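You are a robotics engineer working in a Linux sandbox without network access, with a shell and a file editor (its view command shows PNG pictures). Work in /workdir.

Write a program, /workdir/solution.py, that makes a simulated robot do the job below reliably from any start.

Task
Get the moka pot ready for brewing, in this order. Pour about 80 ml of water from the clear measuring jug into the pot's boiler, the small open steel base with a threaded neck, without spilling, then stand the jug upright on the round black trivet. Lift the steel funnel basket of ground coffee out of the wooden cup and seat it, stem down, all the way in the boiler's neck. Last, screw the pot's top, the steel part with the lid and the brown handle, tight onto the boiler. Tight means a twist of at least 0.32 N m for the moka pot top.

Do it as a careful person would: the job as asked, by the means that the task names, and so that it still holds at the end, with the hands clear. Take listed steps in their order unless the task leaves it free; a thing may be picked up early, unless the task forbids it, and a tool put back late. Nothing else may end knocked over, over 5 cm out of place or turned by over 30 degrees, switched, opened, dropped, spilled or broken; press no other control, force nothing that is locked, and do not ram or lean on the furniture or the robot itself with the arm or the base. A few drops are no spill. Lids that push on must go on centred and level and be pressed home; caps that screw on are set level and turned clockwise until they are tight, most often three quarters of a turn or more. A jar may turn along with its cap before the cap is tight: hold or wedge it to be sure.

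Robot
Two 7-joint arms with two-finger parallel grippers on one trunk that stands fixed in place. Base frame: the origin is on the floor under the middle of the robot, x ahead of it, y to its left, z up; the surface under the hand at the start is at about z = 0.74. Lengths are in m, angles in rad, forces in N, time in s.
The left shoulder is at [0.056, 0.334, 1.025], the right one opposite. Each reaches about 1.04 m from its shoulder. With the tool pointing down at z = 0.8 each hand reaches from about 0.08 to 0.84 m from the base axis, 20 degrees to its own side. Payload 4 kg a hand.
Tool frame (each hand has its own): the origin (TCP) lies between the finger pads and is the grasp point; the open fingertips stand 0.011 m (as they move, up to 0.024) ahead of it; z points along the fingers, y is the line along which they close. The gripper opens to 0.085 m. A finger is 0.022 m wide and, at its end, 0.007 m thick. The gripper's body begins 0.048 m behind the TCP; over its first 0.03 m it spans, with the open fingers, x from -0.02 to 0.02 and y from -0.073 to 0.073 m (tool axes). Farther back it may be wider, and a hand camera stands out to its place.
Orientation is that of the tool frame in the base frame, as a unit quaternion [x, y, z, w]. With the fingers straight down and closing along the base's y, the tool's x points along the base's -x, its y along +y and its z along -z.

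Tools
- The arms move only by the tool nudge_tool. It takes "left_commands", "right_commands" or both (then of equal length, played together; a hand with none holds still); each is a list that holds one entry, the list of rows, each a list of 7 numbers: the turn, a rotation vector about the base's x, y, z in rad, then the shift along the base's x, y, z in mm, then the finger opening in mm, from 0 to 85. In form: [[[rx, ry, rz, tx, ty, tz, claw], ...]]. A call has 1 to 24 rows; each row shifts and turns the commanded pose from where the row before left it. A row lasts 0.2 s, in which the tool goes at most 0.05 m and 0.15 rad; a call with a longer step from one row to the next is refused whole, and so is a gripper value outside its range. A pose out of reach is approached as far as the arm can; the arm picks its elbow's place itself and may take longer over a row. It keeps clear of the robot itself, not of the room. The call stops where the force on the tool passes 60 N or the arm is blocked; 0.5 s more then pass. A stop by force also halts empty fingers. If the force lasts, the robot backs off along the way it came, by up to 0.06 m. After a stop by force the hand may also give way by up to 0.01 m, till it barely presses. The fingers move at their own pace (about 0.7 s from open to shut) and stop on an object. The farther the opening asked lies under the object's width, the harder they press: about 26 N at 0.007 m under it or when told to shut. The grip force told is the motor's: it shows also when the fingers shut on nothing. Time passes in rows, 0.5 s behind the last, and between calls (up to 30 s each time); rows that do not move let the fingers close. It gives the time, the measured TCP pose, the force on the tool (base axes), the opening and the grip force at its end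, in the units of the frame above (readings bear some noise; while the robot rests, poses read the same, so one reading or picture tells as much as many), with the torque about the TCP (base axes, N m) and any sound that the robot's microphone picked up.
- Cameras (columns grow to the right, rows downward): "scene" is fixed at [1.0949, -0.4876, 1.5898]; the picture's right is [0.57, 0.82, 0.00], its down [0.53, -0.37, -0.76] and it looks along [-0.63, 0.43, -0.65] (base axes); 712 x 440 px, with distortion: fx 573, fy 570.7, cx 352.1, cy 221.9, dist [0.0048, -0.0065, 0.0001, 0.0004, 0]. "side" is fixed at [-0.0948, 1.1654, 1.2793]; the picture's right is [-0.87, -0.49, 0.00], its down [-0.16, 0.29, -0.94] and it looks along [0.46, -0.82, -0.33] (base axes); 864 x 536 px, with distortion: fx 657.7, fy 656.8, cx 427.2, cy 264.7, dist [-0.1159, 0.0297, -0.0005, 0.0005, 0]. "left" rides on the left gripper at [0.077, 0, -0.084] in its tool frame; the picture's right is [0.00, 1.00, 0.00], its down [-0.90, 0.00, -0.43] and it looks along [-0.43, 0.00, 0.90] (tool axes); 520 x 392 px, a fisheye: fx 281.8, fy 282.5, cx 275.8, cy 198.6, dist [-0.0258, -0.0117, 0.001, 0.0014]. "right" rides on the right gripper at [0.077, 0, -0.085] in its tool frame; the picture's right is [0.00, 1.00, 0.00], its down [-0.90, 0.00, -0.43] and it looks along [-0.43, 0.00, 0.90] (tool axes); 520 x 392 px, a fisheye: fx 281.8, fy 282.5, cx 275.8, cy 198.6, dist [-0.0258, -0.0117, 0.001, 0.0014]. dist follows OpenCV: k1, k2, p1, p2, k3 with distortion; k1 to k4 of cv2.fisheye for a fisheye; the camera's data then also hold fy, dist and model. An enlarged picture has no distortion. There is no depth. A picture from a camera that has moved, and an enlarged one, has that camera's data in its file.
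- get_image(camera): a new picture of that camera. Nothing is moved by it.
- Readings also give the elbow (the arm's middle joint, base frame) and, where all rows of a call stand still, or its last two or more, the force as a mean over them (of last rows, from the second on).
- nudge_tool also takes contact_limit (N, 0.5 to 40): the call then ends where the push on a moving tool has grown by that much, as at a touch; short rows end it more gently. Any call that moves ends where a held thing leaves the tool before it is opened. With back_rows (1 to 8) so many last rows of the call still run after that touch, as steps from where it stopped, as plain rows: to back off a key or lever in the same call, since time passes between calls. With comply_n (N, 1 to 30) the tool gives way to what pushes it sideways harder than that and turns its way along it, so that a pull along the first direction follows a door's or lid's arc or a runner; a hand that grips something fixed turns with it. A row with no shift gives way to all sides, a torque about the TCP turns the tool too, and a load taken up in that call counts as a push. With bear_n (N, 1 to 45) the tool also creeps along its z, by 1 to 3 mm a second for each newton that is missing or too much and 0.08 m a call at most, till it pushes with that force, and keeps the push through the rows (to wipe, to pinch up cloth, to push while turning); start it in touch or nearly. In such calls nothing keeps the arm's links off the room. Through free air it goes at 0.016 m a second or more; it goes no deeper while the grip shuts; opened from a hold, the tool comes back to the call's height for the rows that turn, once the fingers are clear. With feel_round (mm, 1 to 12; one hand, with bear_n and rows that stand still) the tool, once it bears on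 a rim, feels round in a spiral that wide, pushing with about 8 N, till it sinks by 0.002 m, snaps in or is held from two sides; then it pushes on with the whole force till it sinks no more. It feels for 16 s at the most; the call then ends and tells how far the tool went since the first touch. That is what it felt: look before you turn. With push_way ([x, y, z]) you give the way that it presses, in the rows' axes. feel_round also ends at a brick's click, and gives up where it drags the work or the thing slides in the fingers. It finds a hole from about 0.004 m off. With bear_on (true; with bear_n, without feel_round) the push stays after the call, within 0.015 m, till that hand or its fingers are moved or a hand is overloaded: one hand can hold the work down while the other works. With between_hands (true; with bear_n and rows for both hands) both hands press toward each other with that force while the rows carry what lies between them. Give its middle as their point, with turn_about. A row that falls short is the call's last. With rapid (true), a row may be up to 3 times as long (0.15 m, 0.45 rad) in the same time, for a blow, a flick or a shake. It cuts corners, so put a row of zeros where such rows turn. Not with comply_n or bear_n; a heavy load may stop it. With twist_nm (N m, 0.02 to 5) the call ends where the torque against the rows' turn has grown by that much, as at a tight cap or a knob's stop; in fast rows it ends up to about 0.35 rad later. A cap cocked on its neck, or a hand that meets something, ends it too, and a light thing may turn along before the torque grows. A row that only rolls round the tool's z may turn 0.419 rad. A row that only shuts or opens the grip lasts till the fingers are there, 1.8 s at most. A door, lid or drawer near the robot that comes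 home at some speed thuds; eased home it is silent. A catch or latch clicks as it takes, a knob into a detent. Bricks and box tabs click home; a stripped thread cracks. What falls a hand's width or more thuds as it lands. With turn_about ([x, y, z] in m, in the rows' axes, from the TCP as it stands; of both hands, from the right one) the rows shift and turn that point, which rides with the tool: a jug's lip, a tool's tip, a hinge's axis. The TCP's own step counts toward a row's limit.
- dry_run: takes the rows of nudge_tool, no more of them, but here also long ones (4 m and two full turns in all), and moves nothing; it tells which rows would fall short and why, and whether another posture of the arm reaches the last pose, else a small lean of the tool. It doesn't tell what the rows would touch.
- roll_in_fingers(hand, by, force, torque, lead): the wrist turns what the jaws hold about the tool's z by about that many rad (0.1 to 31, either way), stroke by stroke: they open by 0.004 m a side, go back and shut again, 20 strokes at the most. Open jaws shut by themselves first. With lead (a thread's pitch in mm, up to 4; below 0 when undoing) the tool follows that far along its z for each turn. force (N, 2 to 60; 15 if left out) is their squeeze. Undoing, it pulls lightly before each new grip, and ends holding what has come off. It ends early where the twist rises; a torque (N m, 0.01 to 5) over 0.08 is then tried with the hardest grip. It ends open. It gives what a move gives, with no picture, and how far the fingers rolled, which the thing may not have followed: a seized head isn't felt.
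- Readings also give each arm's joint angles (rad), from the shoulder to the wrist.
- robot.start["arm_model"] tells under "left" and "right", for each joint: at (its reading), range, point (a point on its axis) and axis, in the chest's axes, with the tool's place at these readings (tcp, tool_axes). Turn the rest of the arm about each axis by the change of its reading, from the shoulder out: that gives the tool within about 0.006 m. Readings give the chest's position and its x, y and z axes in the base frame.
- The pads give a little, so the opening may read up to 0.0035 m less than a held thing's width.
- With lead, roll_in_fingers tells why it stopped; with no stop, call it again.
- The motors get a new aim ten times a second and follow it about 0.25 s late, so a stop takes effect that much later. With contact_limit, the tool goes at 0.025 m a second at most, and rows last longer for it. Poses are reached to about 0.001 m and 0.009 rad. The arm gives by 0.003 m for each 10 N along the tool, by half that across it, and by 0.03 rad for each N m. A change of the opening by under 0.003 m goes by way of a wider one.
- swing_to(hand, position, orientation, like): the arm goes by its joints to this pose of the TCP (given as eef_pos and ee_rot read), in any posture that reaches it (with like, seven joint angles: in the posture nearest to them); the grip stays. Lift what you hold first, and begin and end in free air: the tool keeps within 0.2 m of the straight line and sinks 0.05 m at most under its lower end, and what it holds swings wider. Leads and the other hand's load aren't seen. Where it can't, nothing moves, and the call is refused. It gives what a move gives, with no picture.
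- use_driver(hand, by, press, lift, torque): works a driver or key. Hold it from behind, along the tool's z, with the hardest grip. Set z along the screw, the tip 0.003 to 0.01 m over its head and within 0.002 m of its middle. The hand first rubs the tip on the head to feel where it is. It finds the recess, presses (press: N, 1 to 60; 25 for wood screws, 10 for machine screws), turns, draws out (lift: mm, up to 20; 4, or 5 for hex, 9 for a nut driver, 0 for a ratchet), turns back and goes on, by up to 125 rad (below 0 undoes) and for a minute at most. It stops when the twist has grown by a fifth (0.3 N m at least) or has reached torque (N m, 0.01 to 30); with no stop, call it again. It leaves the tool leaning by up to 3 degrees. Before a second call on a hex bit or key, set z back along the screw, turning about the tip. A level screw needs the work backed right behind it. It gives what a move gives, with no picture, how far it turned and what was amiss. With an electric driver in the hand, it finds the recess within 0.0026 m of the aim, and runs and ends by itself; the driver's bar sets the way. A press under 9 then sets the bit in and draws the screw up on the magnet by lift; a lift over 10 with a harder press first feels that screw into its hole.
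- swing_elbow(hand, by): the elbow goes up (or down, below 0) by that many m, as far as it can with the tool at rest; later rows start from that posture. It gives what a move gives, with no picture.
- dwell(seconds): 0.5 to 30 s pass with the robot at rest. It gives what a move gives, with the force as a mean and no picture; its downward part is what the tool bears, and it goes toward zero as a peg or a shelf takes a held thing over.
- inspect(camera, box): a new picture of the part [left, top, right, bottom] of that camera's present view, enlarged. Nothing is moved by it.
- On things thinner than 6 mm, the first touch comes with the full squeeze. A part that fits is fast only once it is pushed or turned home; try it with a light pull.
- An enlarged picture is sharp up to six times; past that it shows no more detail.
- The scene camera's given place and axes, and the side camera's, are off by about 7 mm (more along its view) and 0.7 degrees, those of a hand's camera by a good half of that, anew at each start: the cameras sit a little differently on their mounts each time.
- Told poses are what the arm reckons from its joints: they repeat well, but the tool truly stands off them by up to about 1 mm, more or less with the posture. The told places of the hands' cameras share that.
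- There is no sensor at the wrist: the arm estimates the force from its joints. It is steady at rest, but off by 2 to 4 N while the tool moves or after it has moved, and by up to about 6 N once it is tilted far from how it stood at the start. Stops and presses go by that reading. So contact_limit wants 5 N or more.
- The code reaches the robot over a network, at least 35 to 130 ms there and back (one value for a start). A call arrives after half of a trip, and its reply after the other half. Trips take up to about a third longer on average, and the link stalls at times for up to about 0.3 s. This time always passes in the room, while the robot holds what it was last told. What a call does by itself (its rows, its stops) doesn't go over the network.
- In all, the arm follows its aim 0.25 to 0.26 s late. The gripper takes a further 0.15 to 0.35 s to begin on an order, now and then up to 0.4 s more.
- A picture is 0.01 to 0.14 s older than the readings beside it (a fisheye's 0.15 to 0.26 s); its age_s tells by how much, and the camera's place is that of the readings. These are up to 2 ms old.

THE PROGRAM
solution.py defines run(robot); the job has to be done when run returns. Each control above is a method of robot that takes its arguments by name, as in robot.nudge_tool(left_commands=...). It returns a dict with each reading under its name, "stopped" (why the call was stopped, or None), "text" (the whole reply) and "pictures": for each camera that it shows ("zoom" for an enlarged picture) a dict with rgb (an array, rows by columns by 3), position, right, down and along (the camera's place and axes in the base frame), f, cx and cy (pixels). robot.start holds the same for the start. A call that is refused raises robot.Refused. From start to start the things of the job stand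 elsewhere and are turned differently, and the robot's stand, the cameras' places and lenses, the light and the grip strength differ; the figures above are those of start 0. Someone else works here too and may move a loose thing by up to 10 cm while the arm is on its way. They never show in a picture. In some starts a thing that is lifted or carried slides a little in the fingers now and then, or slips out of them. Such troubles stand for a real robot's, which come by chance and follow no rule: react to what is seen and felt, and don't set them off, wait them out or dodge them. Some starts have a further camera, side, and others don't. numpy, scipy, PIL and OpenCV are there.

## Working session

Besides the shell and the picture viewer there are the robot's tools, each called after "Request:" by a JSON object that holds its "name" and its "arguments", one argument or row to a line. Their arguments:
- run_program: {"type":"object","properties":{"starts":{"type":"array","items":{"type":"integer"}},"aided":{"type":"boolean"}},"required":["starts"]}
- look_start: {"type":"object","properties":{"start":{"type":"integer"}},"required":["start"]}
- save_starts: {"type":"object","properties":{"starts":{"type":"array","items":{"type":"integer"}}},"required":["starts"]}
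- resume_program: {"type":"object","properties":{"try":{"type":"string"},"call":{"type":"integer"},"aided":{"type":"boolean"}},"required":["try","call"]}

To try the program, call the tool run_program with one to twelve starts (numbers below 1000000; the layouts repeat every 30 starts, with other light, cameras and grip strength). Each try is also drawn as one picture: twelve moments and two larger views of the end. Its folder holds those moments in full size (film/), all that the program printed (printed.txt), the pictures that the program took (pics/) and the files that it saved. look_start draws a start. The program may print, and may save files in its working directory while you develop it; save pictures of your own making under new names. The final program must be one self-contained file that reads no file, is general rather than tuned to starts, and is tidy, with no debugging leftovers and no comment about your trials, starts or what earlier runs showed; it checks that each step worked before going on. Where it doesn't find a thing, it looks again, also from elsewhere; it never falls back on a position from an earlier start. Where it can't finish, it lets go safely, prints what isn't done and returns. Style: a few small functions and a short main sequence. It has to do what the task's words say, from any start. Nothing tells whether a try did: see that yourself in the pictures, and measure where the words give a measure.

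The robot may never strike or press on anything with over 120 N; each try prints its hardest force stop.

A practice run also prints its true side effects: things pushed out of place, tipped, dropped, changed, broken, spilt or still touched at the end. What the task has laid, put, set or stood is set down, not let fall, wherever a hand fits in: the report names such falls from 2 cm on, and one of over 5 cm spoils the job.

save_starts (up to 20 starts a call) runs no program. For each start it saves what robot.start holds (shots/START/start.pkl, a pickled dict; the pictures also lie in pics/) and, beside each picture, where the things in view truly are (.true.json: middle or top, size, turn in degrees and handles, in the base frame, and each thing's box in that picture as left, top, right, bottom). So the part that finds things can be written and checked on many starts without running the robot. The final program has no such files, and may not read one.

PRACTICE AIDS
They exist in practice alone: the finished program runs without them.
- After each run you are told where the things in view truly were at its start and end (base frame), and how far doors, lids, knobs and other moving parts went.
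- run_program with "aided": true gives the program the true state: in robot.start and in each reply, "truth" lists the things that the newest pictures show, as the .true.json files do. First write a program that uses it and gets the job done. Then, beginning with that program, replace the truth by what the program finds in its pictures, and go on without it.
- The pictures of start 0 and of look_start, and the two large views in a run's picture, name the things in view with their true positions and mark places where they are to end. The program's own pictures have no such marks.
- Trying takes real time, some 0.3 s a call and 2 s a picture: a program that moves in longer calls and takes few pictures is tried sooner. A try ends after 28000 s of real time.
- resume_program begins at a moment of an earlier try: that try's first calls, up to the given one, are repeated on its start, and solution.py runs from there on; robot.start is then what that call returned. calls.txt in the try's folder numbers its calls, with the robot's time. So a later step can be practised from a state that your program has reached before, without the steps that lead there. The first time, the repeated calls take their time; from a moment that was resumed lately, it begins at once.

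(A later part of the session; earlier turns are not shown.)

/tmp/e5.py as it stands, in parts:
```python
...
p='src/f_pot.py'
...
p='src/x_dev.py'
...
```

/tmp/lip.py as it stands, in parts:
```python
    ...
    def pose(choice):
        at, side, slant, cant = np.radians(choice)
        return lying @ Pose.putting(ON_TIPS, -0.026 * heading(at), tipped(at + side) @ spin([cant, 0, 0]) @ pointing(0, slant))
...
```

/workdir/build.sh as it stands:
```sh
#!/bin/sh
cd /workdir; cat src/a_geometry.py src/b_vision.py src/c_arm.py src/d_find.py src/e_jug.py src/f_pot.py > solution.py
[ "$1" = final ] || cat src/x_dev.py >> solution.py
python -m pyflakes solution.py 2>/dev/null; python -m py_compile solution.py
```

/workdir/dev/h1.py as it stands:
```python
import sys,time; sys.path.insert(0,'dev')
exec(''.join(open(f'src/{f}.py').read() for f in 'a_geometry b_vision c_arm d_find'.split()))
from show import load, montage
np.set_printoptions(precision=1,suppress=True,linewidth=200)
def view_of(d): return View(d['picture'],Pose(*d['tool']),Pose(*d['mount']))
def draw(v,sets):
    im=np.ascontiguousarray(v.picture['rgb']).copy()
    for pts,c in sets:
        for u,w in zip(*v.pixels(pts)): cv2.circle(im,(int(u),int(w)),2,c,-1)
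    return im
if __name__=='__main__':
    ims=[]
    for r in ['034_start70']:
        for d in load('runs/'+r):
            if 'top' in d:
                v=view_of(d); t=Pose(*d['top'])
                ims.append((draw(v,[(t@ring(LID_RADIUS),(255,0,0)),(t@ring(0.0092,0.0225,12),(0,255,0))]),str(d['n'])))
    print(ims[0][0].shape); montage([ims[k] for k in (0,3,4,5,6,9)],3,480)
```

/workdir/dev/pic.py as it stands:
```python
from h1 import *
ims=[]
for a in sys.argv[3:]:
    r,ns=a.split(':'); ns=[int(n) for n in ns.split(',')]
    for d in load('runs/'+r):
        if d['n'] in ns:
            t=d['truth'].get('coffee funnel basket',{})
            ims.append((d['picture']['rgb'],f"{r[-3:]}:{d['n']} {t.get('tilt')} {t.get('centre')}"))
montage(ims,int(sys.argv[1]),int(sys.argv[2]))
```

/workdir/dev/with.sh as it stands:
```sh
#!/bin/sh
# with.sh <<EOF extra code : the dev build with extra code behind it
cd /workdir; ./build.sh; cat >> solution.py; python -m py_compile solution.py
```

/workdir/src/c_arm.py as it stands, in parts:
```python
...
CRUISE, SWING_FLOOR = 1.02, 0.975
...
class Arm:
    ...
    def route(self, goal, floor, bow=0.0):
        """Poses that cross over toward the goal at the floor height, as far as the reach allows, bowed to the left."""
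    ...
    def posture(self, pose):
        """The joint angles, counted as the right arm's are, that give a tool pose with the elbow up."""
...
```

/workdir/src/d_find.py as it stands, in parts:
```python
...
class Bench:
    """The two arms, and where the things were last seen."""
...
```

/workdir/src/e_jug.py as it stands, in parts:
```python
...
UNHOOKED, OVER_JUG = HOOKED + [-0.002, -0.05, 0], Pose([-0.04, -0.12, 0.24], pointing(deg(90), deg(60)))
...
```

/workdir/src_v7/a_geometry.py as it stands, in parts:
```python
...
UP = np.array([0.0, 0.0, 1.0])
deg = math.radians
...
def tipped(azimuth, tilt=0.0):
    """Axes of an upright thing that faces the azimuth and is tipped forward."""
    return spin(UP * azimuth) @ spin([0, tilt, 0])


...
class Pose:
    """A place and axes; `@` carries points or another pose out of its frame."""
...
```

```bash
cd /workdir; for s in 310 322 306; do echo == $s; cut -c1-190 runs/057_start$s/log.txt | grep -v "ml 0.0\|hand same\|\] twist" | awk '/step True/{n++} n>=4' | head -70; done
```

```text
== 310
[139] ==== step True clock 248.0 wall 718
[142] fly r [] [0.704 0.04  0.927] strain 0.35 [ 0.6  0.8  0.   1.7 -0.4 -0.4  0.3] [ 0.5  0.8 -0.2  1.7 -0.5 -0.5  0.5] t 259.2
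[143] confirm r funnel True [0.52, 0.81, 0.88] err [ 0.5  0.4 -0. ] -1 [0.747 0.057]
[145] confirm r jar True [0.75] err [-2.8 -5.6  0. ] 0 [0.728 0.152]
[148] fly r [] [0.745 0.049 0.862] strain 0.57 [ 0.2  1.1  0.   1.2  1.7 -0.9 -1.1] [ 0.1  1.1 -0.3  1.2 -1.2  0.7  2. ] t 267.9
[149] sure funnel 0.87 [-0.5 -0.5  0.1]
[153] funnel in hand 0.79 [-4.4 -0.6 13.1] [ 0.926  0.127 -0.356] tilt 11.4 true 11 err [ 0.3  0.1 -0.7]
[155]   ! STOPPED right nudge_tool stopped in row 17 (right hand): the held thing left the tool
[155]   at [223.3  -5.5  98.8] [1. 1. 1.] [-0.18 -0.04  0.35] 0.0226
[155]   > ['heard: thud']
[155] PRINT Setback: the funnel has slipped out of the fingers None
[162] fly r [] [0.734 0.016 0.927] strain 0.59 [ 0.2  1.   0.   1.2  1.8 -0.9 -1.2] [ 0.1  1.  -0.   1.2  1.8 -0.9 -1.2] t 301.6
[163] confirm r funnel False [0.04, 0.05, 0.11] err [262.5 151.4  41. ]  [0.747 0.057]
[165] PRINT Setback: lost sight of the funnel [0.26]
[171] fly r [] [ 0.29  -0.28   1.193] strain 0.71 [ 0.4 -0.4  0.   1.8  0.2  1.5 -0.4] [ 0.4 -0.4  0.   1.8  0.2  1.5 -0.4] t 316.9
[173] fly l [] [0.29  0.26  1.193] strain 0.72 [-0.6 -0.4  0.   1.8 -0.2  1.5  0.5] [-0.5 -0.4  0.   1.8 -0.2  1.5  0.5] t 323.4
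[175] fly l [] [0.599 0.16  1.188] strain 0.55 [-0.4  0.2  0.   1.3 -0.2  1.1  0.5] [-0.4  0.2 -0.   1.3 -0.2  1.1  0.5] t 326.2
[177] confirm l funnel False [0.11, 0.11, 0.14] err [93. 18. 41.]  [ 0.578 -0.076]
[178] fly r [] [ 0.486 -0.2    1.191] strain 0.62 [ 0.4  0.   0.   1.5  0.2  1.3 -0.4] [ 0.4  0.  -0.   1.5  0.2  1.3 -0.4] t 329.1
[180] fly r [] [ 0.247 -0.48   1.198] strain 0.8 [-0.9 -0.3  0.   1.6 -0.2  1.6  0.9] [-0.9 -0.3  0.   1.6 -0.2  1.6  0.9] t 334.1
[182] confirm r funnel False [0.2, 0.21, 0.26] err [ 25. -46.  41.]  [ 0.51 -0.14]
[183] fly l [] [0.267 0.46  1.198] strain 0.79 [ 0.8 -0.3  0.   1.6  0.2  1.6 -0.7] [ 0.8 -0.3 -0.   1.6  0.2  1.6 -0.8] t 339.2
[185] confirm l funnel False [0.12, 0.12, 0.12] err [177. 210.  41.]  [0.662 0.116]
[186] fly l [] [0.347 0.06  1.198] strain 0.77 [-0.9  0.1  0.   1.3 -0.2  1.6  0.9] [-0.8  0.1  0.1  1.3 -0.2  1.6  0.9] t 345.5
[188] fly r [] [ 0.659 -0.05   1.188] strain 0.78 [ 0.6  0.5  0.   0.8  0.3  1.3 -0.6] [ 0.6  0.5 -0.   0.8  0.3  1.3 -0.6] t 350.9
[190] fly l [] [0.36 0.6  1.18] strain 0.77 [ 1.   0.1  0.   1.4  0.4  1.6 -1.3] [ 1.   0.1 -0.   1.4  0.4  1.6 -1.4] t 358.7
[191] fly r [] [ 0.36 -0.6   1.18] strain 0.77 [-1.   0.1  0.   1.4 -0.4  1.6  1.3] [-1.   0.1  0.   1.4 -0.4  1.6  1.4] t 365.1
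[191] PRINT Setback: could not find the funnel None
[196] fly r [] [ 0.29  -0.28   1.193] strain 0.71 [ 0.4 -0.4  0.   1.8  0.2  1.5 -0.4] [ 0.4 -0.4  0.   1.8  0.1  1.5 -0.4] t 374.4
[198] fly l [] [0.29  0.26  1.193] strain 0.72 [-0.6 -0.4  0.   1.8 -0.2  1.5  0.5] [-0.5 -0.4  0.   1.8 -0.2  1.5  0.5] t 380.9
[200] fly l [] [0.599 0.16  1.188] strain 0.55 [-0.4  0.2  0.   1.3 -0.2  1.1  0.5] [-0.5  0.2 -0.   1.3 -0.2  1.1  0.5] t 383.7
[202] fly r [] [ 0.486 -0.2    1.191] strain 0.62 [ 0.4  0.   0.   1.5  0.2  1.3 -0.4] [ 0.4  0.  -0.   1.5  0.2  1.3 -0.4] t 386.1
[204] fly r [] [ 0.247 -0.48   1.198] strain 0.8 [-0.9 -0.3  0.   1.6 -0.2  1.6  0.9] [-0.9 -0.3  0.   1.6 -0.2  1.6  0.9] t 391.3
[206] confirm r funnel False [0.19, 0.2, 0.25] err [ 21. -50.  41.]  [ 0.506 -0.144]
[207] fly l [] [0.267 0.46  1.198] strain 0.79 [ 0.8 -0.3  0.   1.6  0.2  1.6 -0.7] [ 0.8 -0.3 -0.   1.6  0.2  1.6 -0.8] t 396.3
[209] confirm l funnel False [0.11, 0.11, 0.12] err [177. 210.  41.]  [0.662 0.116]
[210] fly l [] [0.347 0.06  1.198] strain 0.77 [-0.9  0.1  0.   1.3 -0.2  1.6  0.9] [-0.8  0.1  0.1  1.3 -0.2  1.6  0.9] t 402.5
[212] fly r [] [ 0.659 -0.05   1.188] strain 0.78 [ 0.6  0.5  0.   0.8  0.3  1.3 -0.6] [ 0.6  0.5  0.   0.9  0.3  1.3 -0.6] t 407.9
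[214] fly l [] [0.36 0.6  1.18] strain 0.77 [ 1.   0.1  0.   1.4  0.4  1.6 -1.3] [ 0.9  0.1 -0.1  1.4  0.4  1.6 -1.4] t 415.6
[215] fly r [] [ 0.36 -0.6   1.18] strain 0.77 [-1.   0.1  0.   1.4 -0.4  1.6  1.3] [-1.   0.1  0.1  1.4 -0.4  1.6  1.4] t 422.0
[215] PRINT Setback: could not find the funnel None
[220] fly r [] [ 0.29  -0.28   1.193] strain 0.71 [ 0.4 -0.4  0.   1.8  0.2  1.5 -0.4] [ 0.4 -0.4 -0.   1.8  0.1  1.5 -0.4] t 431.3
[222] fly l [] [0.29  0.26  1.193] strain 0.72 [-0.6 -0.4  0.   1.8 -0.2  1.5  0.5] [-0.5 -0.4  0.   1.8 -0.2  1.5  0.5] t 437.8
[224] fly l [] [0.599 0.16  1.188] strain 0.55 [-0.4  0.2  0.   1.3 -0.2  1.1  0.5] [-0.4  0.2 -0.   1.3 -0.2  1.1  0.5] t 440.8
[226] confirm l funnel False [0.11, 0.11, 0.14] err [93. 18. 41.]  [ 0.578 -0.076]
[227] fly r [] [ 0.486 -0.2    1.191] strain 0.62 [ 0.4  0.   0.   1.5  0.2  1.3 -0.4] [ 0.4  0.  -0.   1.5  0.2  1.3 -0.4] t 443.6
[229] fly r [] [ 0.247 -0.48   1.198] strain 0.8 [-0.9 -0.3  0.   1.6 -0.2  1.6  0.9] [-0.9 -0.3  0.   1.6 -0.2  1.6  0.9] t 448.7
[231] confirm r funnel False [0.2, 0.21, 0.21] err [ 25. -50.  41.]  [ 0.51  -0.144]
[232] fly l [] [0.267 0.46  1.198] strain 0.79 [ 0.8 -0.3  0.   1.6  0.2  1.6 -0.7] [ 0.8 -0.3 -0.   1.6  0.2  1.6 -0.8] t 453.6
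[234] confirm l funnel False [0.12, 0.12, 0.12] err [177. 210.  41.]  [0.662 0.116]
[235] fly l [] [0.347 0.06  1.198] strain 0.77 [-0.9  0.1  0.   1.3 -0.2  1.6  0.9] [-0.9  0.1  0.1  1.3 -0.2  1.6  0.9] t 459.7
[237] fly r [] [ 0.659 -0.05   1.188] strain 0.78 [ 0.6  0.5  0.   0.8  0.3  1.3 -0.6] [ 0.6  0.5 -0.   0.9  0.3  1.3 -0.6] t 465.2
[239] fly l [] [0.36 0.6  1.18] strain 0.77 [ 1.   0.1  0.   1.4  0.4  1.6 -1.3] [ 1.   0.1 -0.   1.4  0.4  1.6 -1.4] t 472.8
[240] fly r [] [ 0.36 -0.6   1.18] strain 0.77 [-1.   0.1  0.   1.4 -0.4  1.6  1.3] [-1.   0.1  0.1  1.4 -0.4  1.6  1.4] t 479.2
[240] PRINT Setback: could not find the funnel None
[240] ==== step False clock 479.2 wall 1095
[243] fly l [] [0.36 0.6  1.18] strain 0.77 [ 1.   0.1  0.   1.4  0.4  1.6 -1.3] [ 1.   0.1 -0.   1.4  0.4  1.6 -1.4] t 481.7
[246] fly r [] [ 0.36 -0.6   1.18] strain 0.77 [-1.   0.1  0.   1.4 -0.4  1.6  1.3] [-1.   0.1  0.1  1.4 -0.4  1.6  1.4] t 484.2
[246] PRINT Not done: seating the funnel in the boiler, screwing the top on
[246] spent {'swing_to': array([ 57.   , 326.321]), 'get_image': array([29.    , 58.8779]), 'inspect': array([ 64.    , 205.2459]), 'nudge_tool': array([ 82.    , 345.9822]), 'dry_run': arra
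== 322
[151] ==== step True clock 260.2 wall 852
[154] fly r [] [0.78  0.118 0.927] strain 0.6 [ 0.4  1.   0.   1.1  1.7 -0.6 -1.4] [ 0.3  1.  -0.1  1.1  1.8 -0.5 -1.3] t 271.5
[155] confirm r funnel True [0.53, 0.82, 0.88] err [ 0.2  1.9 -0. ] -1 [0.797 0.159]
[157] confirm r jar True [0.83] err [-0.4  0.9  0. ] 0 [0.781 0.259]
[159] fly r [] [0.793 0.15  0.862] strain 0.74 [ 0.4  1.2  0.   0.9  1.8 -0.6 -1.4] [ 0.3  1.2 -0.1  0.9  1.8 -0.6 -1.4] t 275.1
[160] sure funnel 0.87 [-0.7  0.1  0.1]
[164] funnel in hand 0.77 [-4.6  0.1 12.4] [ 0.92   0.128 -0.371] tilt 11.0 true 12 err [-0.6  2.2 -1.4]
[166] carry r [0.885 0.   ] [0.368 0.076 0.885] strain 0.59 [ 0.4  0.8  0.   2.2  1.3 -1.2 -0. ] [ 0.   0.9 -0.4  2.2  1.4 -0.8  0.1] t 287.1
[167] confirm r boiler True [0.51] err [-1.   1.5  0. ] 0 [0.347 0.198]
[168] funnel in hand 0.83 [-4.8 -0.4 12.4] [ 0.918  0.142 -0.37 ] tilt 0.7 true 1 err [-0.4  1.2 -1.2]
[170]   at [ 0.   0.3 41.7] [-0. -1.  1.] [-0.17  0.08  0.  ] 0.0541
[171] funnel in hand 0.82 [-4.8 -0.2 12.3] [ 0.916  0.145 -0.375] tilt 0.2 true 1 err [-0.7  1.9 -1.7]
[173]   at [ 1.   0.1 25.1] [-0. -2.  1.] [-0.2   0.07  0.08] 0.0541
[174]   at [ 0.1  0.5 17.3] [ 0. -2. -0.] [0.03 0.03 0.05] 0.0541
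[175] funnel in hand 0.82 [-5.   0.2 12.3] [ 0.913  0.147 -0.38 ] tilt 0.5 true 1 err [-0.6  2.2 -1.3]
[176]   at [ 0.5  0.6 13.9] [-0. -3.  2.] [0.22 0.17 0.  ] 0.0541
[177] funnel in hand 0.83 [-4.8 -0.1 12.4] [ 0.913  0.142 -0.383] tilt 0.7 true 1 err [-1.   2.6 -1.5]
[177] SINK True aim [ 0.4 -0.5] is [ 0.4  0.2 14. ] tilt [-0.6 -0.3]
[181] seated? 0.84 [ 1.2 -0.3 -3.8] 2.4 [0.349, 0.196, 0.775] 0
[181] ==== step True clock 302.5 wall 958
[182] fly l [] [0.36 0.6  1.18] strain 0.77 [ 1.   0.1  0.   1.4  0.4  1.6 -1.3] [ 1.   0.1 -0.1  1.4  0.4  1.6 -1.4] t 304.1
[185] fly r [] [ 0.578 -0.104  0.952] strain 0.42 [ 0.4  0.5  0.   1.5 -0.   0.8  1.3] [ 0.4  0.5 -0.   1.5  0.   0.8  1.3] t 312.9
[186] confirm r top True [0.8, 0.69] err [-0.9  2.  -0. ] 95 [ 0.579 -0.098]
[188] fly r [] [ 0.579 -0.098  0.866] strain 0.53 [ 0.4  0.8  0.   1.3 -0.   1.1  1.2] [0.4 0.8 0.  1.3 0.  1.1 1.2] t 315.9
[189] sure top 0.79 [0.5 0.  0. ]
[195]   ! STOPPED right nudge_tool stopped in row 8 (right hand): the held thing left the tool
[195]   at [ 166.1 -182.3   50. ] [-1.  1.  0.] [-0.16 -0.13  0.14] 0.0
[195] PRINT Setback: the top has slipped out of the fingers None
[200] fly l [] [0.36 0.6  1.18] strain 0.77 [ 1.   0.1  0.   1.4  0.4  1.6 -1.3] [ 1.   0.1 -0.1  1.4  0.4  1.6 -1.4] t 332.5
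[203] fly r [] [ 0.579 -0.098  0.952] strain 0.42 [ 0.4  0.5  0.   1.5 -0.   0.9  1.2] [ 0.4  0.5 -0.   1.5  0.   0.8  1.2] t 337.1
[204] confirm r top True [0.8, 0.9] err [-0.5  1.2 -0. ] 113 [ 0.566 -0.079]
[207] fly r [] [ 0.566 -0.079  0.952] strain 0.49 [ 0.5  0.5  0.   1.5 -0.   0.8  1.5] [ 0.5  0.5  0.   1.5 -0.   0.8  1.5] t 341.4
[208] confirm r top True [0.81, 0.83] err [-1.4  1.9 -0. ] 114 [ 0.565 -0.078]
[210] fly r [] [ 0.565 -0.078  0.866] strain 0.53 [ 0.5  0.8  0.   1.3 -0.   1.1  1.5] [ 0.5  0.8 -0.   1.3  0.   1.1  1.5] t 344.4
[211] sure top 0.79 [ 0.8 -0.8  0. ]
[215] top in hand NEW 0.69 [ -2.4   0.2 -12.8] in-hand tilt 0.6 w 0.0803 true tilt 0 err [-0.2  1.1 -1.3]
[217]   ! STOPPED right nudge_tool stopped in row 8 (right hand): the held thing left the tool
[217]   at [ 121.4 -198.    49.4] [-2.  2.  0.] [-0.27 -0.25  0.03] 0.0
[217] PRINT Setback: the top has slipped out of the fingers None
[222] fly l [] [0.36 0.6  1.18] strain 0.77 [ 1.   0.1  0.   1.4  0.4  1.6 -1.3] [ 1.   0.1 -0.1  1.4  0.4  1.6 -1.4] t 361.3
[225] fly r [] [ 0.565 -0.078  0.952] strain 0.5 [ 0.5  0.5  0.   1.5 -0.   0.8  1.5] [ 0.5  0.5  0.   1.5 -0.   0.8  1.5] t 365.6
[226] confirm r top False [0.07, 0.69] err [ 91.4 -12.5  18. ]  [ 0.565 -0.078]
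[228] confirm r top False [0.36, 0.47] err [179.4  23.5  18. ]  [ 0.653 -0.042]
[229] confirm r top False [0.34, 0.62] err [-4.6 -0.5 18. ]  [ 0.469 -0.066]
[230] confirm r top False [0.36, 0.62] err [143.4 103.5  18. ]  [0.617 0.038]
[230] PRINT Setback: lost sight of the top None
[236] fly r [] [ 0.29  -0.28   1.193] strain 0.71 [ 0.4 -0.4  0.   1.8  0.2  1.5 -0.4] [ 0.4 -0.4 -0.   1.8  0.1  1.5 -0.4] t 378.6
[238] confirm r top False [0.47, 0.51] err [-229.7 -150.5   18. ]  [ 0.244 -0.216]
[239] confirm r top False [0.47, 0.19] err [-253.7 -114.5   18. ]  [ 0.22 -0.18]
[240] confirm r top False [0.38, 0.35] err [-229.7 -194.5   18. ]  [ 0.244 -0.26 ]
[241] fly l [] [0.29  0.26  1.193] strain 0.72 [-0.6 -0.4  0.   1.8 -0.2  1.5  0.5] [-0.5 -0.4  0.   1.8 -0.2  1.5  0.5] t 385.6
[243] confirm l top False [0.51, 0.15] err [-125.7  269.5   18. ]  [0.348 0.204]
[244] confirm l top False [0.43, 0.61] err [-41.7 473.5  18. ]  [0.432 0.408]
[245] confirm l top False [0.42, 0.57] err [-229.7  261.5   18. ]  [0.244 0.196]
[246] fly l [] [0.599 0.16  1.188] strain 0.55 [-0.4  0.2  0.   1.3 -0.2  1.1  0.5] [-0.4  0.2 -0.   1.3 -0.2  1.1  0.5] t 389.2
[248] confirm l top False [0.49, 0.74] err [252.3 289.5  18. ]  [0.726 0.224]
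[249] confirm l top False [0.41, 0.45] err [380.3 345.5  18. ]  [0.854 0.28 ]
[250] confirm l top False [0.34, 0.5] err [224.3  29.5  18. ]  [ 0.698 -0.036]
[251] fly r [] [ 0.486 -0.2    1.191] strain 0.62 [ 0.4  0.   0.   1.5  0.2  1.3 -0.4] [ 0.4  0.  -0.   1.5  0.2  1.3 -0.4] t 392.0
[253] confirm r top False [0.48, 0.62] err [232.3 237.5  18. ]  [0.706 0.172]
[254] confirm r top False [0.4, 0.67] err [ 312.3 -426.5   18. ]  [ 0.786 -0.492]
[255] confirm r top False [0.5, 0.75] err [360.3 265.5  18. ]  [0.834 0.2  ]
[256] fly r [] [ 0.247 -0.48   1.198] strain 0.8 [-0.9 -0.3  0.   1.6 -0.2  1.6  0.9] [-0.9 -0.3  0.   1.6 -0.2  1.6  0.9] t 397.6
[258] confirm r top False [0.48, 0.5] err [-235.7 -258.5   18. ]  [ 0.238 -0.324]
[259] confirm r top False [0.45, 0.49] err [-271.7 -278.5   18. ]  [ 0.202 -0.344]
[260] confirm r top False [0.46, 0.18] err [-275.7 -226.5   18. ]  [ 0.198 -0.292]
[261] fly l [] [0.267 0.46  1.198] strain 0.79 [ 0.8 -0.3  0.   1.6  0.2  1.6 -0.7] [ 0.8 -0.3 -0.   1.6  0.2  1.6 -0.8] t 402.9
[263] confirm l top False [0.49, 0.26] err [-127.7  289.5   18. ]  [0.346 0.224]
[264] confirm l top False [0.4, 0.48] err [-235.7  401.5   18. ]  [0.238 0.336]
[265] confirm l top False [0.42, 0.5] err [-39.7 521.5  18. ]  [0.434 0.456]
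== 306
[138] ==== step True clock 235.4 wall 799
[141] fly r [] [0.775 0.072 0.927] strain 0.52 [ 0.3  1.   0.   1.2  1.6 -0.6 -1.2] [ 0.3  0.9 -0.1  1.3  1.6 -0.5 -1.2] t 242.1
[142] confirm r funnel True [0.51, 0.81, 0.88] err [-0.8  0.4 -0. ] -1 [0.796 0.107]
[144] confirm r jar True [0.89] err [-0.7 -1.3  0. ] 0 [0.78  0.207]
[146] fly r [] [0.792 0.099 0.862] strain 0.67 [ 0.3  1.2  0.   1.   1.7 -0.7 -1.3] [ 0.3  1.2 -0.1  1.   1.8 -0.7 -1.2] t 245.4
[147] sure funnel 0.88 [ 0.5 -0.6 -0. ]
[151] funnel in hand 0.77 [-5.   0.3 13.7] [ 0.924  0.123 -0.362] tilt 11.3 true 12 err [ 0.   0.3 -2.1]
[154] carry r [ 0.911 -0.12 ] [ 0.4   -0.212  0.886] strain 0.7 [-0.4  0.9  0.   2.   2.1 -1.3 -0.1] [-0.5  0.9 -0.1  2.   2.2 -1.3 -0.1] t 259.1
[155] confirm r boiler True [0.53] err [-0.1  0.1  0. ] 0 [ 0.38  -0.088]
[156] funnel in hand 0.85 [-4.7 -0.  14. ] [ 0.931  0.099 -0.352] tilt 1.7 true 2 err [ 0.1  0.8 -2. ]
[158]   at [ 0.1  0.5 42.3] [3. 3. 2.] [-0.51  0.04  0.39] 0.0543
[159] funnel in hand 0.84 [-4.9  0.1 14.3] [ 0.929  0.113 -0.351] tilt 0.9 true 1 err [-0.3  0.7 -1.4]
[161]   at [-0.1 -0.3 25. ] [3. 2. 2.] [-0.5   0.16  0.31] 0.0543
[162]   at [-0.   1.2 19.8] [2. 4. 6.] [-0.44  0.05  0.32] 0.0543
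[163] funnel in hand 0.84 [-5.1 -0.  14.2] [ 0.956  0.118 -0.269] tilt 5.0 true 6 err [-0.9  0.6 -1.8]
[163] SINK False aim [0.2 0.1] is [ 0.7 -0.1 19.6] tilt [4.9 0.3]
[165]   at [-0.1  1.  25.6] [1. 4. 0.] [-0.24  0.04 -0.06] 0.0543
[166]   at [-0.5  0.9 19. ] [3. 0. 6.] [-0.28  0.17  0.21] 0.0543
[167] funnel in hand 0.87 [-4.9  0.  14. ] [ 0.866  0.098 -0.491] tilt 14.3 true 13 err [ 0.1  1.1 -1.3]
[167] SINK False aim [1.2 0.2] is [-0.4  0.2 19.3] tilt [-14.2   0.5]
[169]   at [-0.5  0.3 24.7] [3. 2. 1.] [-0.38  0.15  0.12] 0.0543
[170]   at [-0.5  1.2 17.9] [3. 5. 5.] [-0.73  0.16  0.27] 0.054
[171] funnel in hand 0.83 [-4.1 -0.2 14.4] [ 0.96   0.16  -0.229] tilt 16.4 true 17 err [-0.8  0.9 -1.9]
[171] SINK False aim [0.5 0.2] is [ 1.4  0.4 18.4] tilt [15.9 -3.1]
[173]   at [ 0.2  1.1 25.2] [2. 2. 0.] [-0.26  0.08  0.1 ] 0.054
[174]   ! STOPPED right nudge_tool stopped in row 4 (right hand): touch
[174]   at [ 0.1  1.3 24. ] [1. 2. 1.] [-0.45  0.01  0.01] 0.054
[175] funnel in hand 0.84 [-4.1 -0.  13.7] [ 0.947  0.143 -0.289] tilt 3.8 true 3 err [-0.4  0.6 -2.2]
[175] SINK False aim [1.  0.2] is [-0.4 -0.4 24.2] tilt [-3.6  1.2]
[177]   at [-0.9  0.4 25.6] [2. 3. 1.] [-0.29  0.12  0.14] 0.054
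[178]   at [-0.3  1.4 16.9] [2. 3. 0.] [-0.47 -0.1   0.02] 0.0537
[179] funnel in hand 0.85 [-3.3 -0.2 13.3] [ 0.869  0.153 -0.47 ] tilt 11.0 true 10 err [-0.7  0.9 -1.2]
[179] SINK False aim [0.7 0.3] is [ 0.6  0.1 17.8] tilt [-10.8  -1.5]
[181]   at [-0.5  0.1 25.2] [3. 2. 2.] [-0.41  0.23  0.13] 0.0537
[182]   ! STOPPED right nudge_tool stopped in row 4 (right hand): touch
[182]   at [-0.5  1.7 23.1] [1. 3. 3.] [-0.34  0.24  0.08] 0.0537
[183] funnel in hand 0.84 [-3.1 -0.  13.4] [ 0.908  0.175 -0.38 ] tilt 5.2 true 6 err [-0.9  0.4 -2.1]
[183] SINK False aim [0.4 0.3] is [ 1.4  0.  23.2] tilt [ 5.1 -0.9]
[184] PRINT Setback: the funnel does not go into the boiler's neck None
[187]   ! STOPPED right nudge_tool stopped in row 6 (right hand): the held thing left the tool
[187]   at [ 0.3  0.9 84.3] [3. 3. 2.] [-0.5   0.2   0.24] 0.0
[190] carry r [0.895 0.   ] [0.792 0.099 0.908] strain 0.67 [ 0.3  1.1  0.   1.   1.9 -0.7 -1.4] [ 0.3  1.1 -0.   1.   1.9 -0.7 -1.4] t 305.2
[191]   at [417.9 194.9  26. ] [1. 2. 2.] [-0.47  0.36 -0.08] 0.0
[192]   at [417.7 195.1  26. ] [2. 2. 3.] [-0.54  0.37  0.03] 0.0
[199] fly r [] [0.777 0.068 0.927] strain 0.58 [ 0.3  1.   0.   1.1  1.8 -0.7 -1.3] [ 0.2  1.  -0.1  1.1  1.8 -0.7 -1.3] t 321.8
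[200] confirm r funnel False [0.04, 0.04, 0.14] err [406.2 195.4   6. ]  [0.796 0.107]
[202] PRINT Setback: lost sight of the funnel [0.24]
[208] fly r [] [ 0.29  -0.28   1.193] strain 0.71 [ 0.4 -0.4  0.   1.8  0.2  1.5 -0.4] [ 0.4 -0.4  0.   1.8  0.2  1.5 -0.4] t 338.2
[210] confirm r funnel True [0.23, 0.44, 0.57] err [-14.8   0.7   6.1] 2 [ 0.375 -0.087]
[211] fly l [] [0.36 0.6  1.18] strain 0.77 [ 1.   0.1  0.   1.4  0.4  1.6 -1.3] [ 1.   0.1 -0.   1.4  0.4  1.6 -1.4] t 339.8
[212] fly r [] [ 0.36 -0.6   1.18] strain 0.77 [-1.   0.1  0.   1.4 -0.4  1.6  1.3] [-1.   0.1  0.1  1.4 -0.4  1.6  1.4] t 345.6
[214] fly r [] [ 0.405 -0.112  0.935] strain 0.83 [ 0.1  0.8  0.   1.5  2.5 -1.6 -0.6] [ 0.1  0.8 -0.   1.5  2.5 -1.6 -0.6] t 363.8
[215] confirm r funnel True [0.37, 0.39, 0.5] err [-14.4   3.5   6. ] 2 [ 0.376 -0.084]
[218] fly r [] [ 0.379 -0.091  0.864] strain 0.75 [ 0.1  0.7  0.   1.9  2.3 -1.2 -0.5] [ 0.1  0.7  0.   1.9  2.3 -1.2 -0.5] t 367.0
[219] sure funnel 0.45 [-1.   0.3 -0.3]
[221] MOVED moka boiler [0.38, -0.084, 0.771] 107.0 [0.361, -0.095, 0.771] 117.0 0
[221] MOVED coffee funnel basket [0.385, -0.091, 0.794] -14.0 [0.366, -0.099, 0.794] -2.0 18
[221] PRINT Setback: the funnel is not in the fingers None
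[228] fly r [] [ 0.395 -0.118  0.935] strain 0.78 [ 0.   0.6  0.   1.8  2.4 -1.3 -0.7] [ 0.   0.6  0.   1.8  2.4 -1.3 -0.6] t 380.6
[229] confirm r funnel True [0.38, 0.54, 0.64] err [-12.9  -1.9   7. ] 1 [ 0.358 -0.098]
[232] fly r [] [ 0.391 -0.118  0.935] strain 0.85 [ 0.2  0.8  0.   1.5  2.6 -1.6 -0.6] [ 0.2  0.8  0.   1.5  2.6 -1.6 -0.5] t 385.5
[233] confirm r funnel True [0.41, 0.54, 0.64] err [-12.4  -2.2   7. ] 1 [ 0.359 -0.098]
[236] fly r [] [ 0.365 -0.102  0.864] strain 0.85 [ 0.2  0.9  0.   1.6  2.6 -1.4 -0.5] [ 0.2  0.8  0.   1.6  2.6 -1.4 -0.5] t 388.8
[237] sure funnel 0.46 [-0.5 -0.  -0.2]
[239] MOVED moka boiler [0.361, -0.095, 0.771] 117.0 [0.348, -0.112, 0.771] 119.0 0
[239] MOVED coffee funnel basket [0.366, -0.099, 0.793] -2.0 [0.352, -0.113, 0.79] 5.0 16
[239] PRINT Setback: the funnel is not in the fingers None
[242] MOVED coffee funnel basket [0.352, -0.113, 0.79] 5.0 [0.349, -0.116, 0.775] 6.0 0
[246] fly r [] [ 0.391 -0.119  0.935] strain 0.86 [ 0.2  0.8  0.   1.5  2.6 -1.6 -0.6] [ 0.2  0.8  0.   1.5  2.6 -1.6 -0.5] t 402.1
[247] confirm r funnel False [0.35, 0.39, 0.47] err [ 4.6 14.8 25. ]  [ 0.359 -0.098]
```

```bash
cd /workdir; for d in runs/0[3-5]*; do [ -f $d/log.txt ] || continue; f=$(grep -c "funnel has slipped" $d/log.txt); t=$(grep -c "top has slipped\|top has slid" $d/log.txt); j=$(grep -c "jug has slipped" $d/log.txt); fh=$(grep -c "funnel in hand" $d/log.txt); th=$(grep -c "top in hand" $d/log.txt); r=$(grep -c "pot is ready" $d/log.txt); [ $fh -gt 0 -o $th -gt 0 ] && echo "$(basename $d) f$f t$t j$j ok$r"; done | column -c 200; ls runs | wc -l
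```

```text
167bash: column: command not found
```

```bash
cd /workdir; python dev/pic.py 4 480 runs/057_start322:215,226,229 runs/057_start310:149,153 runs/057_start306:159,163,167; ls runs/057_start322/film runs/057_start310/film
```

```text
runs/057_start310/film:
00_0s.png
01_37s.png
02_57s.png
03_86s.png
04_106s.png
05_138s.png
06_180s.png
07_225s.png
08_264s.png
09_334s.png
10_403s.png
11_484s.png

runs/057_start322/film:
00_0s.png
01_36s.png
02_60s.png
03_88s.png
04_111s.png
05_144s.png
06_182s.png
07_228s.png
08_287s.png
09_355s.png
10_454s.png
11_559s.pngTraceback (most recent call last):
  File "/workdir/dev/pic.py", line 5, in <module>
    for d in load('runs/'+r):
             ~~~~^^^^^^^^^^^
  File "/workdir/dev/show.py", line 4, in load
    D = pickle.load(open(run + '/data.pkl', 'rb'))
                    ~~~~^^^^^^^^^^^^^^^^^^^^^^^^^
FileNotFoundError: [Errno 2] No such file or directory: 'runs/runs/057_start322/data.pkl'
```

```bash
cd /workdir; for d in runs/0[3-5]*; do [ -f $d/log.txt ] || continue; f=$(grep -c "funnel has slipped" $d/log.txt); t=$(grep -c "top has slipped\|top has slid" $d/log.txt); j=$(grep -c "jug has slipped" $d/log.txt); fh=$(grep -c "funnel in hand" $d/log.txt); th=$(grep -c "top in hand" $d/log.txt); r=$(grep -c "pot is ready" $d/log.txt); if [ $fh -gt 0 -o $th -gt 0 ]; then printf "%s f$f t$t j$j ok$r | " $(basename $d | sed s/_start/:/); fi; done; python dev/pic.py 4 480 057_start322:215,226,229 057_start310:149,153 057_start306:159,163,167
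```

```text
035:40 f0 t0 j0 ok0 | 035:47 f0 t0 j0 ok1 | 036:302 f0 t0 j0 ok1 | 036:304 f0 t0 j0 ok1 | 036:305 f0 t1 j0 ok1 | 036:306 f0 t1 j0 ok1 | 036:307 f0 t0 j0 ok1 | 036:308 f0 t0 j0 ok0 | 036:309 f0 t0 j0 ok1 | 036:310 f0 t0 j0 ok1 | 036:311 f0 t0 j0 ok1 | 037:305 f0 t0 j0 ok0 | 037:307 f0 t0 j0 ok0 | 037:308 f0 t0 j0 ok0 | 037:311 f0 t0 j0 ok0 | 038:301 f0 t0 j0 ok1 | 038:303 f0 t0 j0 ok1 | 038:306 f0 t0 j0 ok1 | 038:308 f0 t0 j0 ok1 | 038:311 f0 t0 j0 ok1 | 045:304 f0 t0 j0 ok1 | 045:312 f0 t0 j0 ok1 | 045:313 f0 t0 j0 ok1 | 045:314 f0 t0 j0 ok0 | 045:315 f0 t0 j0 ok1 | 045:316 f0 t0 j0 ok1 | 045:317 f0 t0 j0 ok1 | 045:318 f0 t0 j0 ok1 | 045:319 f0 t0 j0 ok1 | 045:320 f0 t0 j0 ok1 | 045:321 f0 t0 j0 ok1 | 047:304 f0 t0 j0 ok0 | 048:314 f0 t0 j0 ok1 | 048:32 f1 t0 j0 ok1 | 049:311 f0 t0 j0 ok0 | 050:311 f0 t0 j0 ok0 | 051:311 f0 t0 j0 ok0 | 054:301 f0 t0 j0 ok1 | 054:303 f1 t0 j0 ok0 | 054:305 f0 t0 j0 ok1 | 054:308 f0 t0 j0 ok1 | 054:314 f0 t0 j0 ok1 | 054:32 f0 t1 j0 ok0 | 054:320 f0 t0 j0 ok1 | 054:322 f0 t0 j0 ok1 | 054:329 f0 t2 j0 ok1 | 054:330 f0 t1 j0 ok1 | 054:47 f0 t0 j0 ok1 | 057:301 f0 t0 j0 ok1 | 057:303 f0 t0 j0 ok1 | 057:306 f0 t0 j0 ok0 | 057:310 f1 t0 j0 ok0 | 057:313 f0 t0 j0 ok1 | 057:318 f0 t0 j0 ok1 | 057:32 f0 t0 j0 ok1 | 057:322 f0 t2 j0 ok0 | 
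```

View /tmp/m.png

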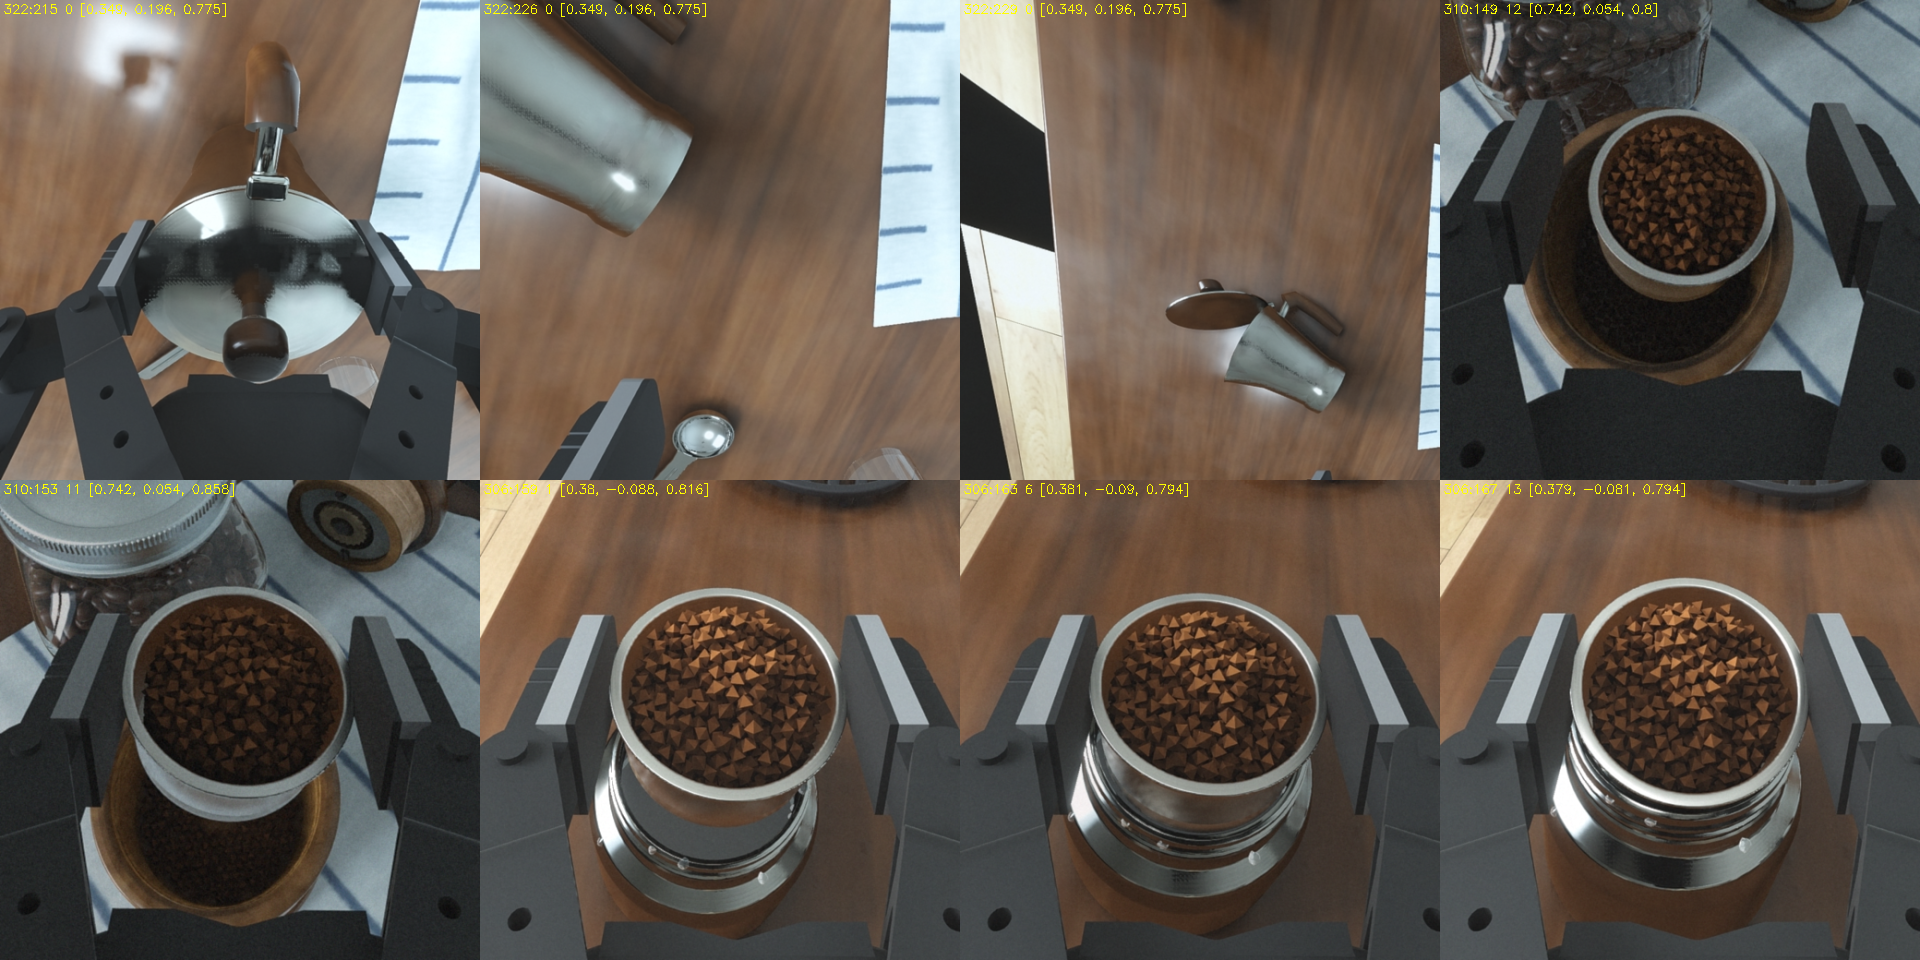

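```bash
cd /workdir; for d in runs/04[5-8]* runs/05[4-7]*; do [ -f $d/log.txt ] || continue; grep -q SINK $d/log.txt || continue; echo "$(basename $d): $(grep SINK $d/log.txt | sed 's/.*SINK //; s/aim//; s/ is / /; s/ tilt /t/; s/  */ /g; s/False/F/; s/True/T/' | tr '\n' '|' | cut -c1-330) $(grep 'seated?' $d/log.txt | awk '{print $NF}' | tr '\n' ' ')"; done
```

```text
045_start304: T [-0.4 -0.3] [ 0.8 -0.3 13.2]t[-1.1 -0.7]| 0 
045_start312: T [-0.1 -0.4] [ 0.8 0.2 13.4]t[-0.8 0. ]| 0 
045_start313: T [ 0.3 -0.1] [ 0.3 0.1 13.3]t[-0.6 -0.5]| 0 
045_start315: T [-0.2 -0.5] [ 0.3 0.3 13.7]t[-0.2 -0.3]| 0 
045_start316: T [ 0.8 -0.4] [-0.1 0. 13.6]t[-0.9 0.5]| 0 
045_start317: T [ 0.5 -0.3] [ 0.1 -0.3 11.7]t[-1.4 -0.2]| 0 
045_start318: T [ 0.4 -0.1] [ 0.3 -0.2 15.4]t[-0.8 0.4]| 0 
045_start319: T [ 1.3 -1.4] [ 0.2 -0. 14.5]t[-0.5 0.2]| 0 
045_start320: T [-0. -0.9] [ 0.2 -0.2 14.6]t[-0.4 -0.4]| 0 
045_start321: F [ 0.5 -0.3] [ 0.7 0.2 18.4]t[ 8. -0.2]|F [ 1.5 -0.4] [ 0.1 -0. 17. ]t[-9.9 -0.2]|F [ 0.5 -0.4] [ 0.4 0.3 17.6]t[ 9.8 -0.5]|F [ 1.5 -0.4] [ 0.2 -0.2 24. ]t[-13. -2.]|F [ 0.6 -0.5] [ 0.8 0.1 17.3]t[14.8 -0.6]|F [ 1.6 -0.6] [ 0.5 0.4 17.4]t[-8.4 -0.6]|T [ 0.3 -0.5] [ 0. 0.8 15.7]t[-0.9 0. ]| 0 
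048_start314: F [-1.1 -0.4] [ 0.3 -0.4 22.9]t[-1.8 0.8]|F [-2. 0.1] [ 0.4 0.2 23.1]t[ 0.4 -1.2]|F [-1.8 -0.6] [ 0.1 -0.1 23.4]t[-1.2 -0.1]|F [-2.3 -0.7] [ 0.1 0.4 23.2]t[-0.8 0.4]|F [-2.6 -0.5] [-0. 0.2 22.9]t[0.2 1. ]|T [-0.6 -0.1] [ 0. -0.4 16.2]t[-0.7 -1.2]| 0 
048_start32: F [ 0. -0.1] [ 0.3 -0.7 10.7]t[ 2.5 -5. ]|T [ 0.5 -1. ] [-0.1 0.3 13.7]t[-0. -0.8]| 0 
054_start301: T [ 0.9 -0.1] [ 0.5 0.2 13.5]t[-1.3 -0.7]| 0 
054_start305: T [1.3 0. ] [-0.2 0. 15.1]t[-0.4 0.1]| 0 
054_start308: T [-0.8 0.1] [ 0.3 -0.4 15.3]t[-0.5 0.3]| 0 
054_start314: T [-0.7 -0.1] [ 0.1 0.3 17.2]t[-1. 0.1]| 0 
054_start32: T [ 0.7 -0.7] [-0.3 -0.3 14.1]t[-0.3 0.3]| 0 
054_start320: T [ 0.3 -0.7] [ 0.6 0.2 14.5]t[-0.6 0.2]| 0 
054_start322: F [-0.1 -0.1] [ 0.2 -0.4 21.5]t[-1.2 1.7]|F [-0.2 0.6] [ 0.7 -0.6 21.8]t[ 2. -2.6]|F [0.2 0. ] [ 0.4 0.9 24.4]t[-2.5 3.3]|F [-0. 0.4] [ 0.1 0.2 21.7]t[0.6 0.7]|F [ 0.3 -2.4] [-0.3 -0.7 19.1]t[0. 3.4]|F [ 0.2 -2.1] [-0.3 -1.3 21.5]t[-1.9 -2.2]|T [-0.1 -0.1] [ 0.4 0. 17.8]t[-1. -0.3]| 0 
054_start329: T [-0.3 -0.3] [ 0.1 0. 14.3]t[-1.3 -0.5]| 0 
054_start330: T [0.8 0.6] [ 0.6 0.5 15.1]t[-0.6 -0.5]| 0 
054_start47: T [-0.7 -0.2] [-0.2 -0.3 13.6]t[-0.5 -0.5]| 0 
057_start301: T [ 0.3 -0.3] [-0.1 0.1 14.2]t[-0.4 0. ]| 0 
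057_start303: T [-0.6 -0.6] [ 0.1 -0.4 15.3]t[-0.8 0.4]| 0 
057_start306: F [0.2 0.1] [ 0.7 -0.1 19.6]t[4.9 0.3]|F [1.2 0.2] [-0.4 0.2 19.3]t[-14.2 0.5]|F [0.5 0.2] [ 1.4 0.4 18.4]t[15.9 -3.1]|F [1. 0.2] [-0.4 -0.4 24.2]t[-3.6 1.2]|F [0.7 0.3] [ 0.6 0.1 17.8]t[-10.8 -1.5]|F [0.4 0.3] [ 1.4 0. 23.2]t[ 5.1 -0.9]| 
057_start313: T [-0. 0.1] [ 0.3 0.6 11.9]t[-0.8 0.6]| 0 
057_start318: F [0.9 0.9] [ 0. 0.2 21.6]t[1.7 0.3]|T [0.8 1.6] [ 0.1 0.1 14.4]t[-1.5 -0.5]| 0 
057_start32: F [0.6 0.6] [ 1.6 0.3 17.6]t[7.8 0.9]|F [1.6 0.7] [-1.3 -0. 19.9]t[-12. -2.6]|F [0.9 0.6] [ 0.8 0.7 16.6]t[13.7 1. ]|F [1.3 0.6] [-0.2 -0.4 21.7]t[-1.5 -0.1]|T [1.2 1.3] [ 0.3 -0.5 15. ]t[-0.6 -0.3]| 0 
057_start322: T [ 0.4 -0.5] [ 0.4 0.2 14. ]t[-0.6 -0.3]| 0 
```

```bash
cd /workdir; cp -r src src_v8; dev/with.sh <<'EOF'
def _run(robot):
    robot.start['pictures'] = {s: robot.get_image(camera=s)['pictures'][s] for s in ('left', 'right')}
    b = Bench(robot); arm = b.right; arm.wrist_flipped = True; arm.opening = 24.0
    P = builtins.print
    P(arm.pose.p, robot.start['right_joint angles'])
    goal = Pose([0.402, -0.271, 0.74], tipped(deg(-8))) @ OVER_JUG
    way = arm.route(goal, CRUISE)[::2]
    for end in (way[-1], way[-1] + UP * 0.1, way[-1] + UP * 0.2):
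        like = arm.posture(end)
        try:
            r = robot.swing_to(hand='right', position=end.p.tolist(), like=like.tolist(), orientation=Rotation.from_matrix(end.R).as_quat().tolist())
            P('ok', end.p, like, r['right_joint angles']); break
        except robot.Refused as e: P('refused', end.p, like, e)
EOF
```

```text
(no output)
```

Request:
{"name": "resume_program", "arguments": {
  "try": "057_start320",
  "call": 74,
  "aided": true
}}

```text
start 320: the program ran to its end; ended at 163 s after 3 calls; force stops 0; side effects: none; picture: runs/058_start320/film.png
truly, at the start (base frame, m): measuring jug middle [0.412, -0.278, 0.812], turned -10.0 degrees; moka boiler middle [0.417, -0.015, 0.771], turned -4.0 degrees; trivet top [0.35, 0.446, 0.754], turned -87.0 degrees; coffee funnel basket middle [0.792, 0.104, 0.8], turned -33.0 degrees; moka boiler neck top [0.414, -0.015, 0.746], turned 123.0 degrees; moka pot lid middle [0.58, -0.15, 0.836], turned to -0.0 degrees (shut 0.0, open 112.0); moka pot top middle [0.58, -0.131, 0.787], turned -90.0 degrees; steel measuring spoon middle [0.587, -0.333, 0.743], turned 75.0 degrees; trivet middle [0.35, 0.446, 0.747], turned -87.0 degrees; jar lid middle [0.781, 0.208, 0.863], turned 8.0 degrees
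truly, at the end (base frame, m): measuring jug middle [0.387, -0.271, 0.812], turned 171.0 degrees; moka boiler middle [0.417, -0.015, 0.771], turned -4.0 degrees; trivet top [0.35, 0.446, 0.754], turned -87.0 degrees; coffee funnel basket middle [0.792, 0.104, 0.8], turned -33.0 degrees; moka boiler neck top [0.414, -0.015, 0.746], turned 123.0 degrees; steel measuring spoon middle [0.587, -0.333, 0.743], turned 75.0 degrees; moka pot lid middle [0.58, -0.15, 0.836], turned to -0.0 degrees (shut 0.0, open 112.0); frother switch middle [0.575, -0.56, 0.769], slid to 0.0 (shut 0.0, open 0.008); battery milk frother middle [0.575, -0.549, 0.753], turned -90.0 degrees; moka pot top middle [0.58, -0.131, 0.787], turned -90.0 degrees; teaspoon middle [0.645, -0.44, 0.747], turned -80.0 degrees
truly, parts that move: moka pot lid turns from 0 (shut) to 112 (open) degrees: -0 at the start, -0 to -0 on the way, -0 at the end; frother switch slides from 0 (shut) to 8 (open) mm: 0 at the start, 0 to 0 on the way, 0 at the end; frother whisk turns from 0 (shut) to 360 (open) degrees: -0 at the start, -0 to -0 on the way, -0 at the end
[ 0.3111 -0.26    1.0195] [1.21, 0.188, 1.227, 1.895, -0.208, 1.449, -0.087]
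ok [ 0.3457 -0.3843  1.02  ] [-0.8972  0.4615  0.      1.9171  2.4601 -1.6207 -0.5267] [-0.89, 0.459, 0.033, 1.918, 2.464, -1.637, -0.51]
```

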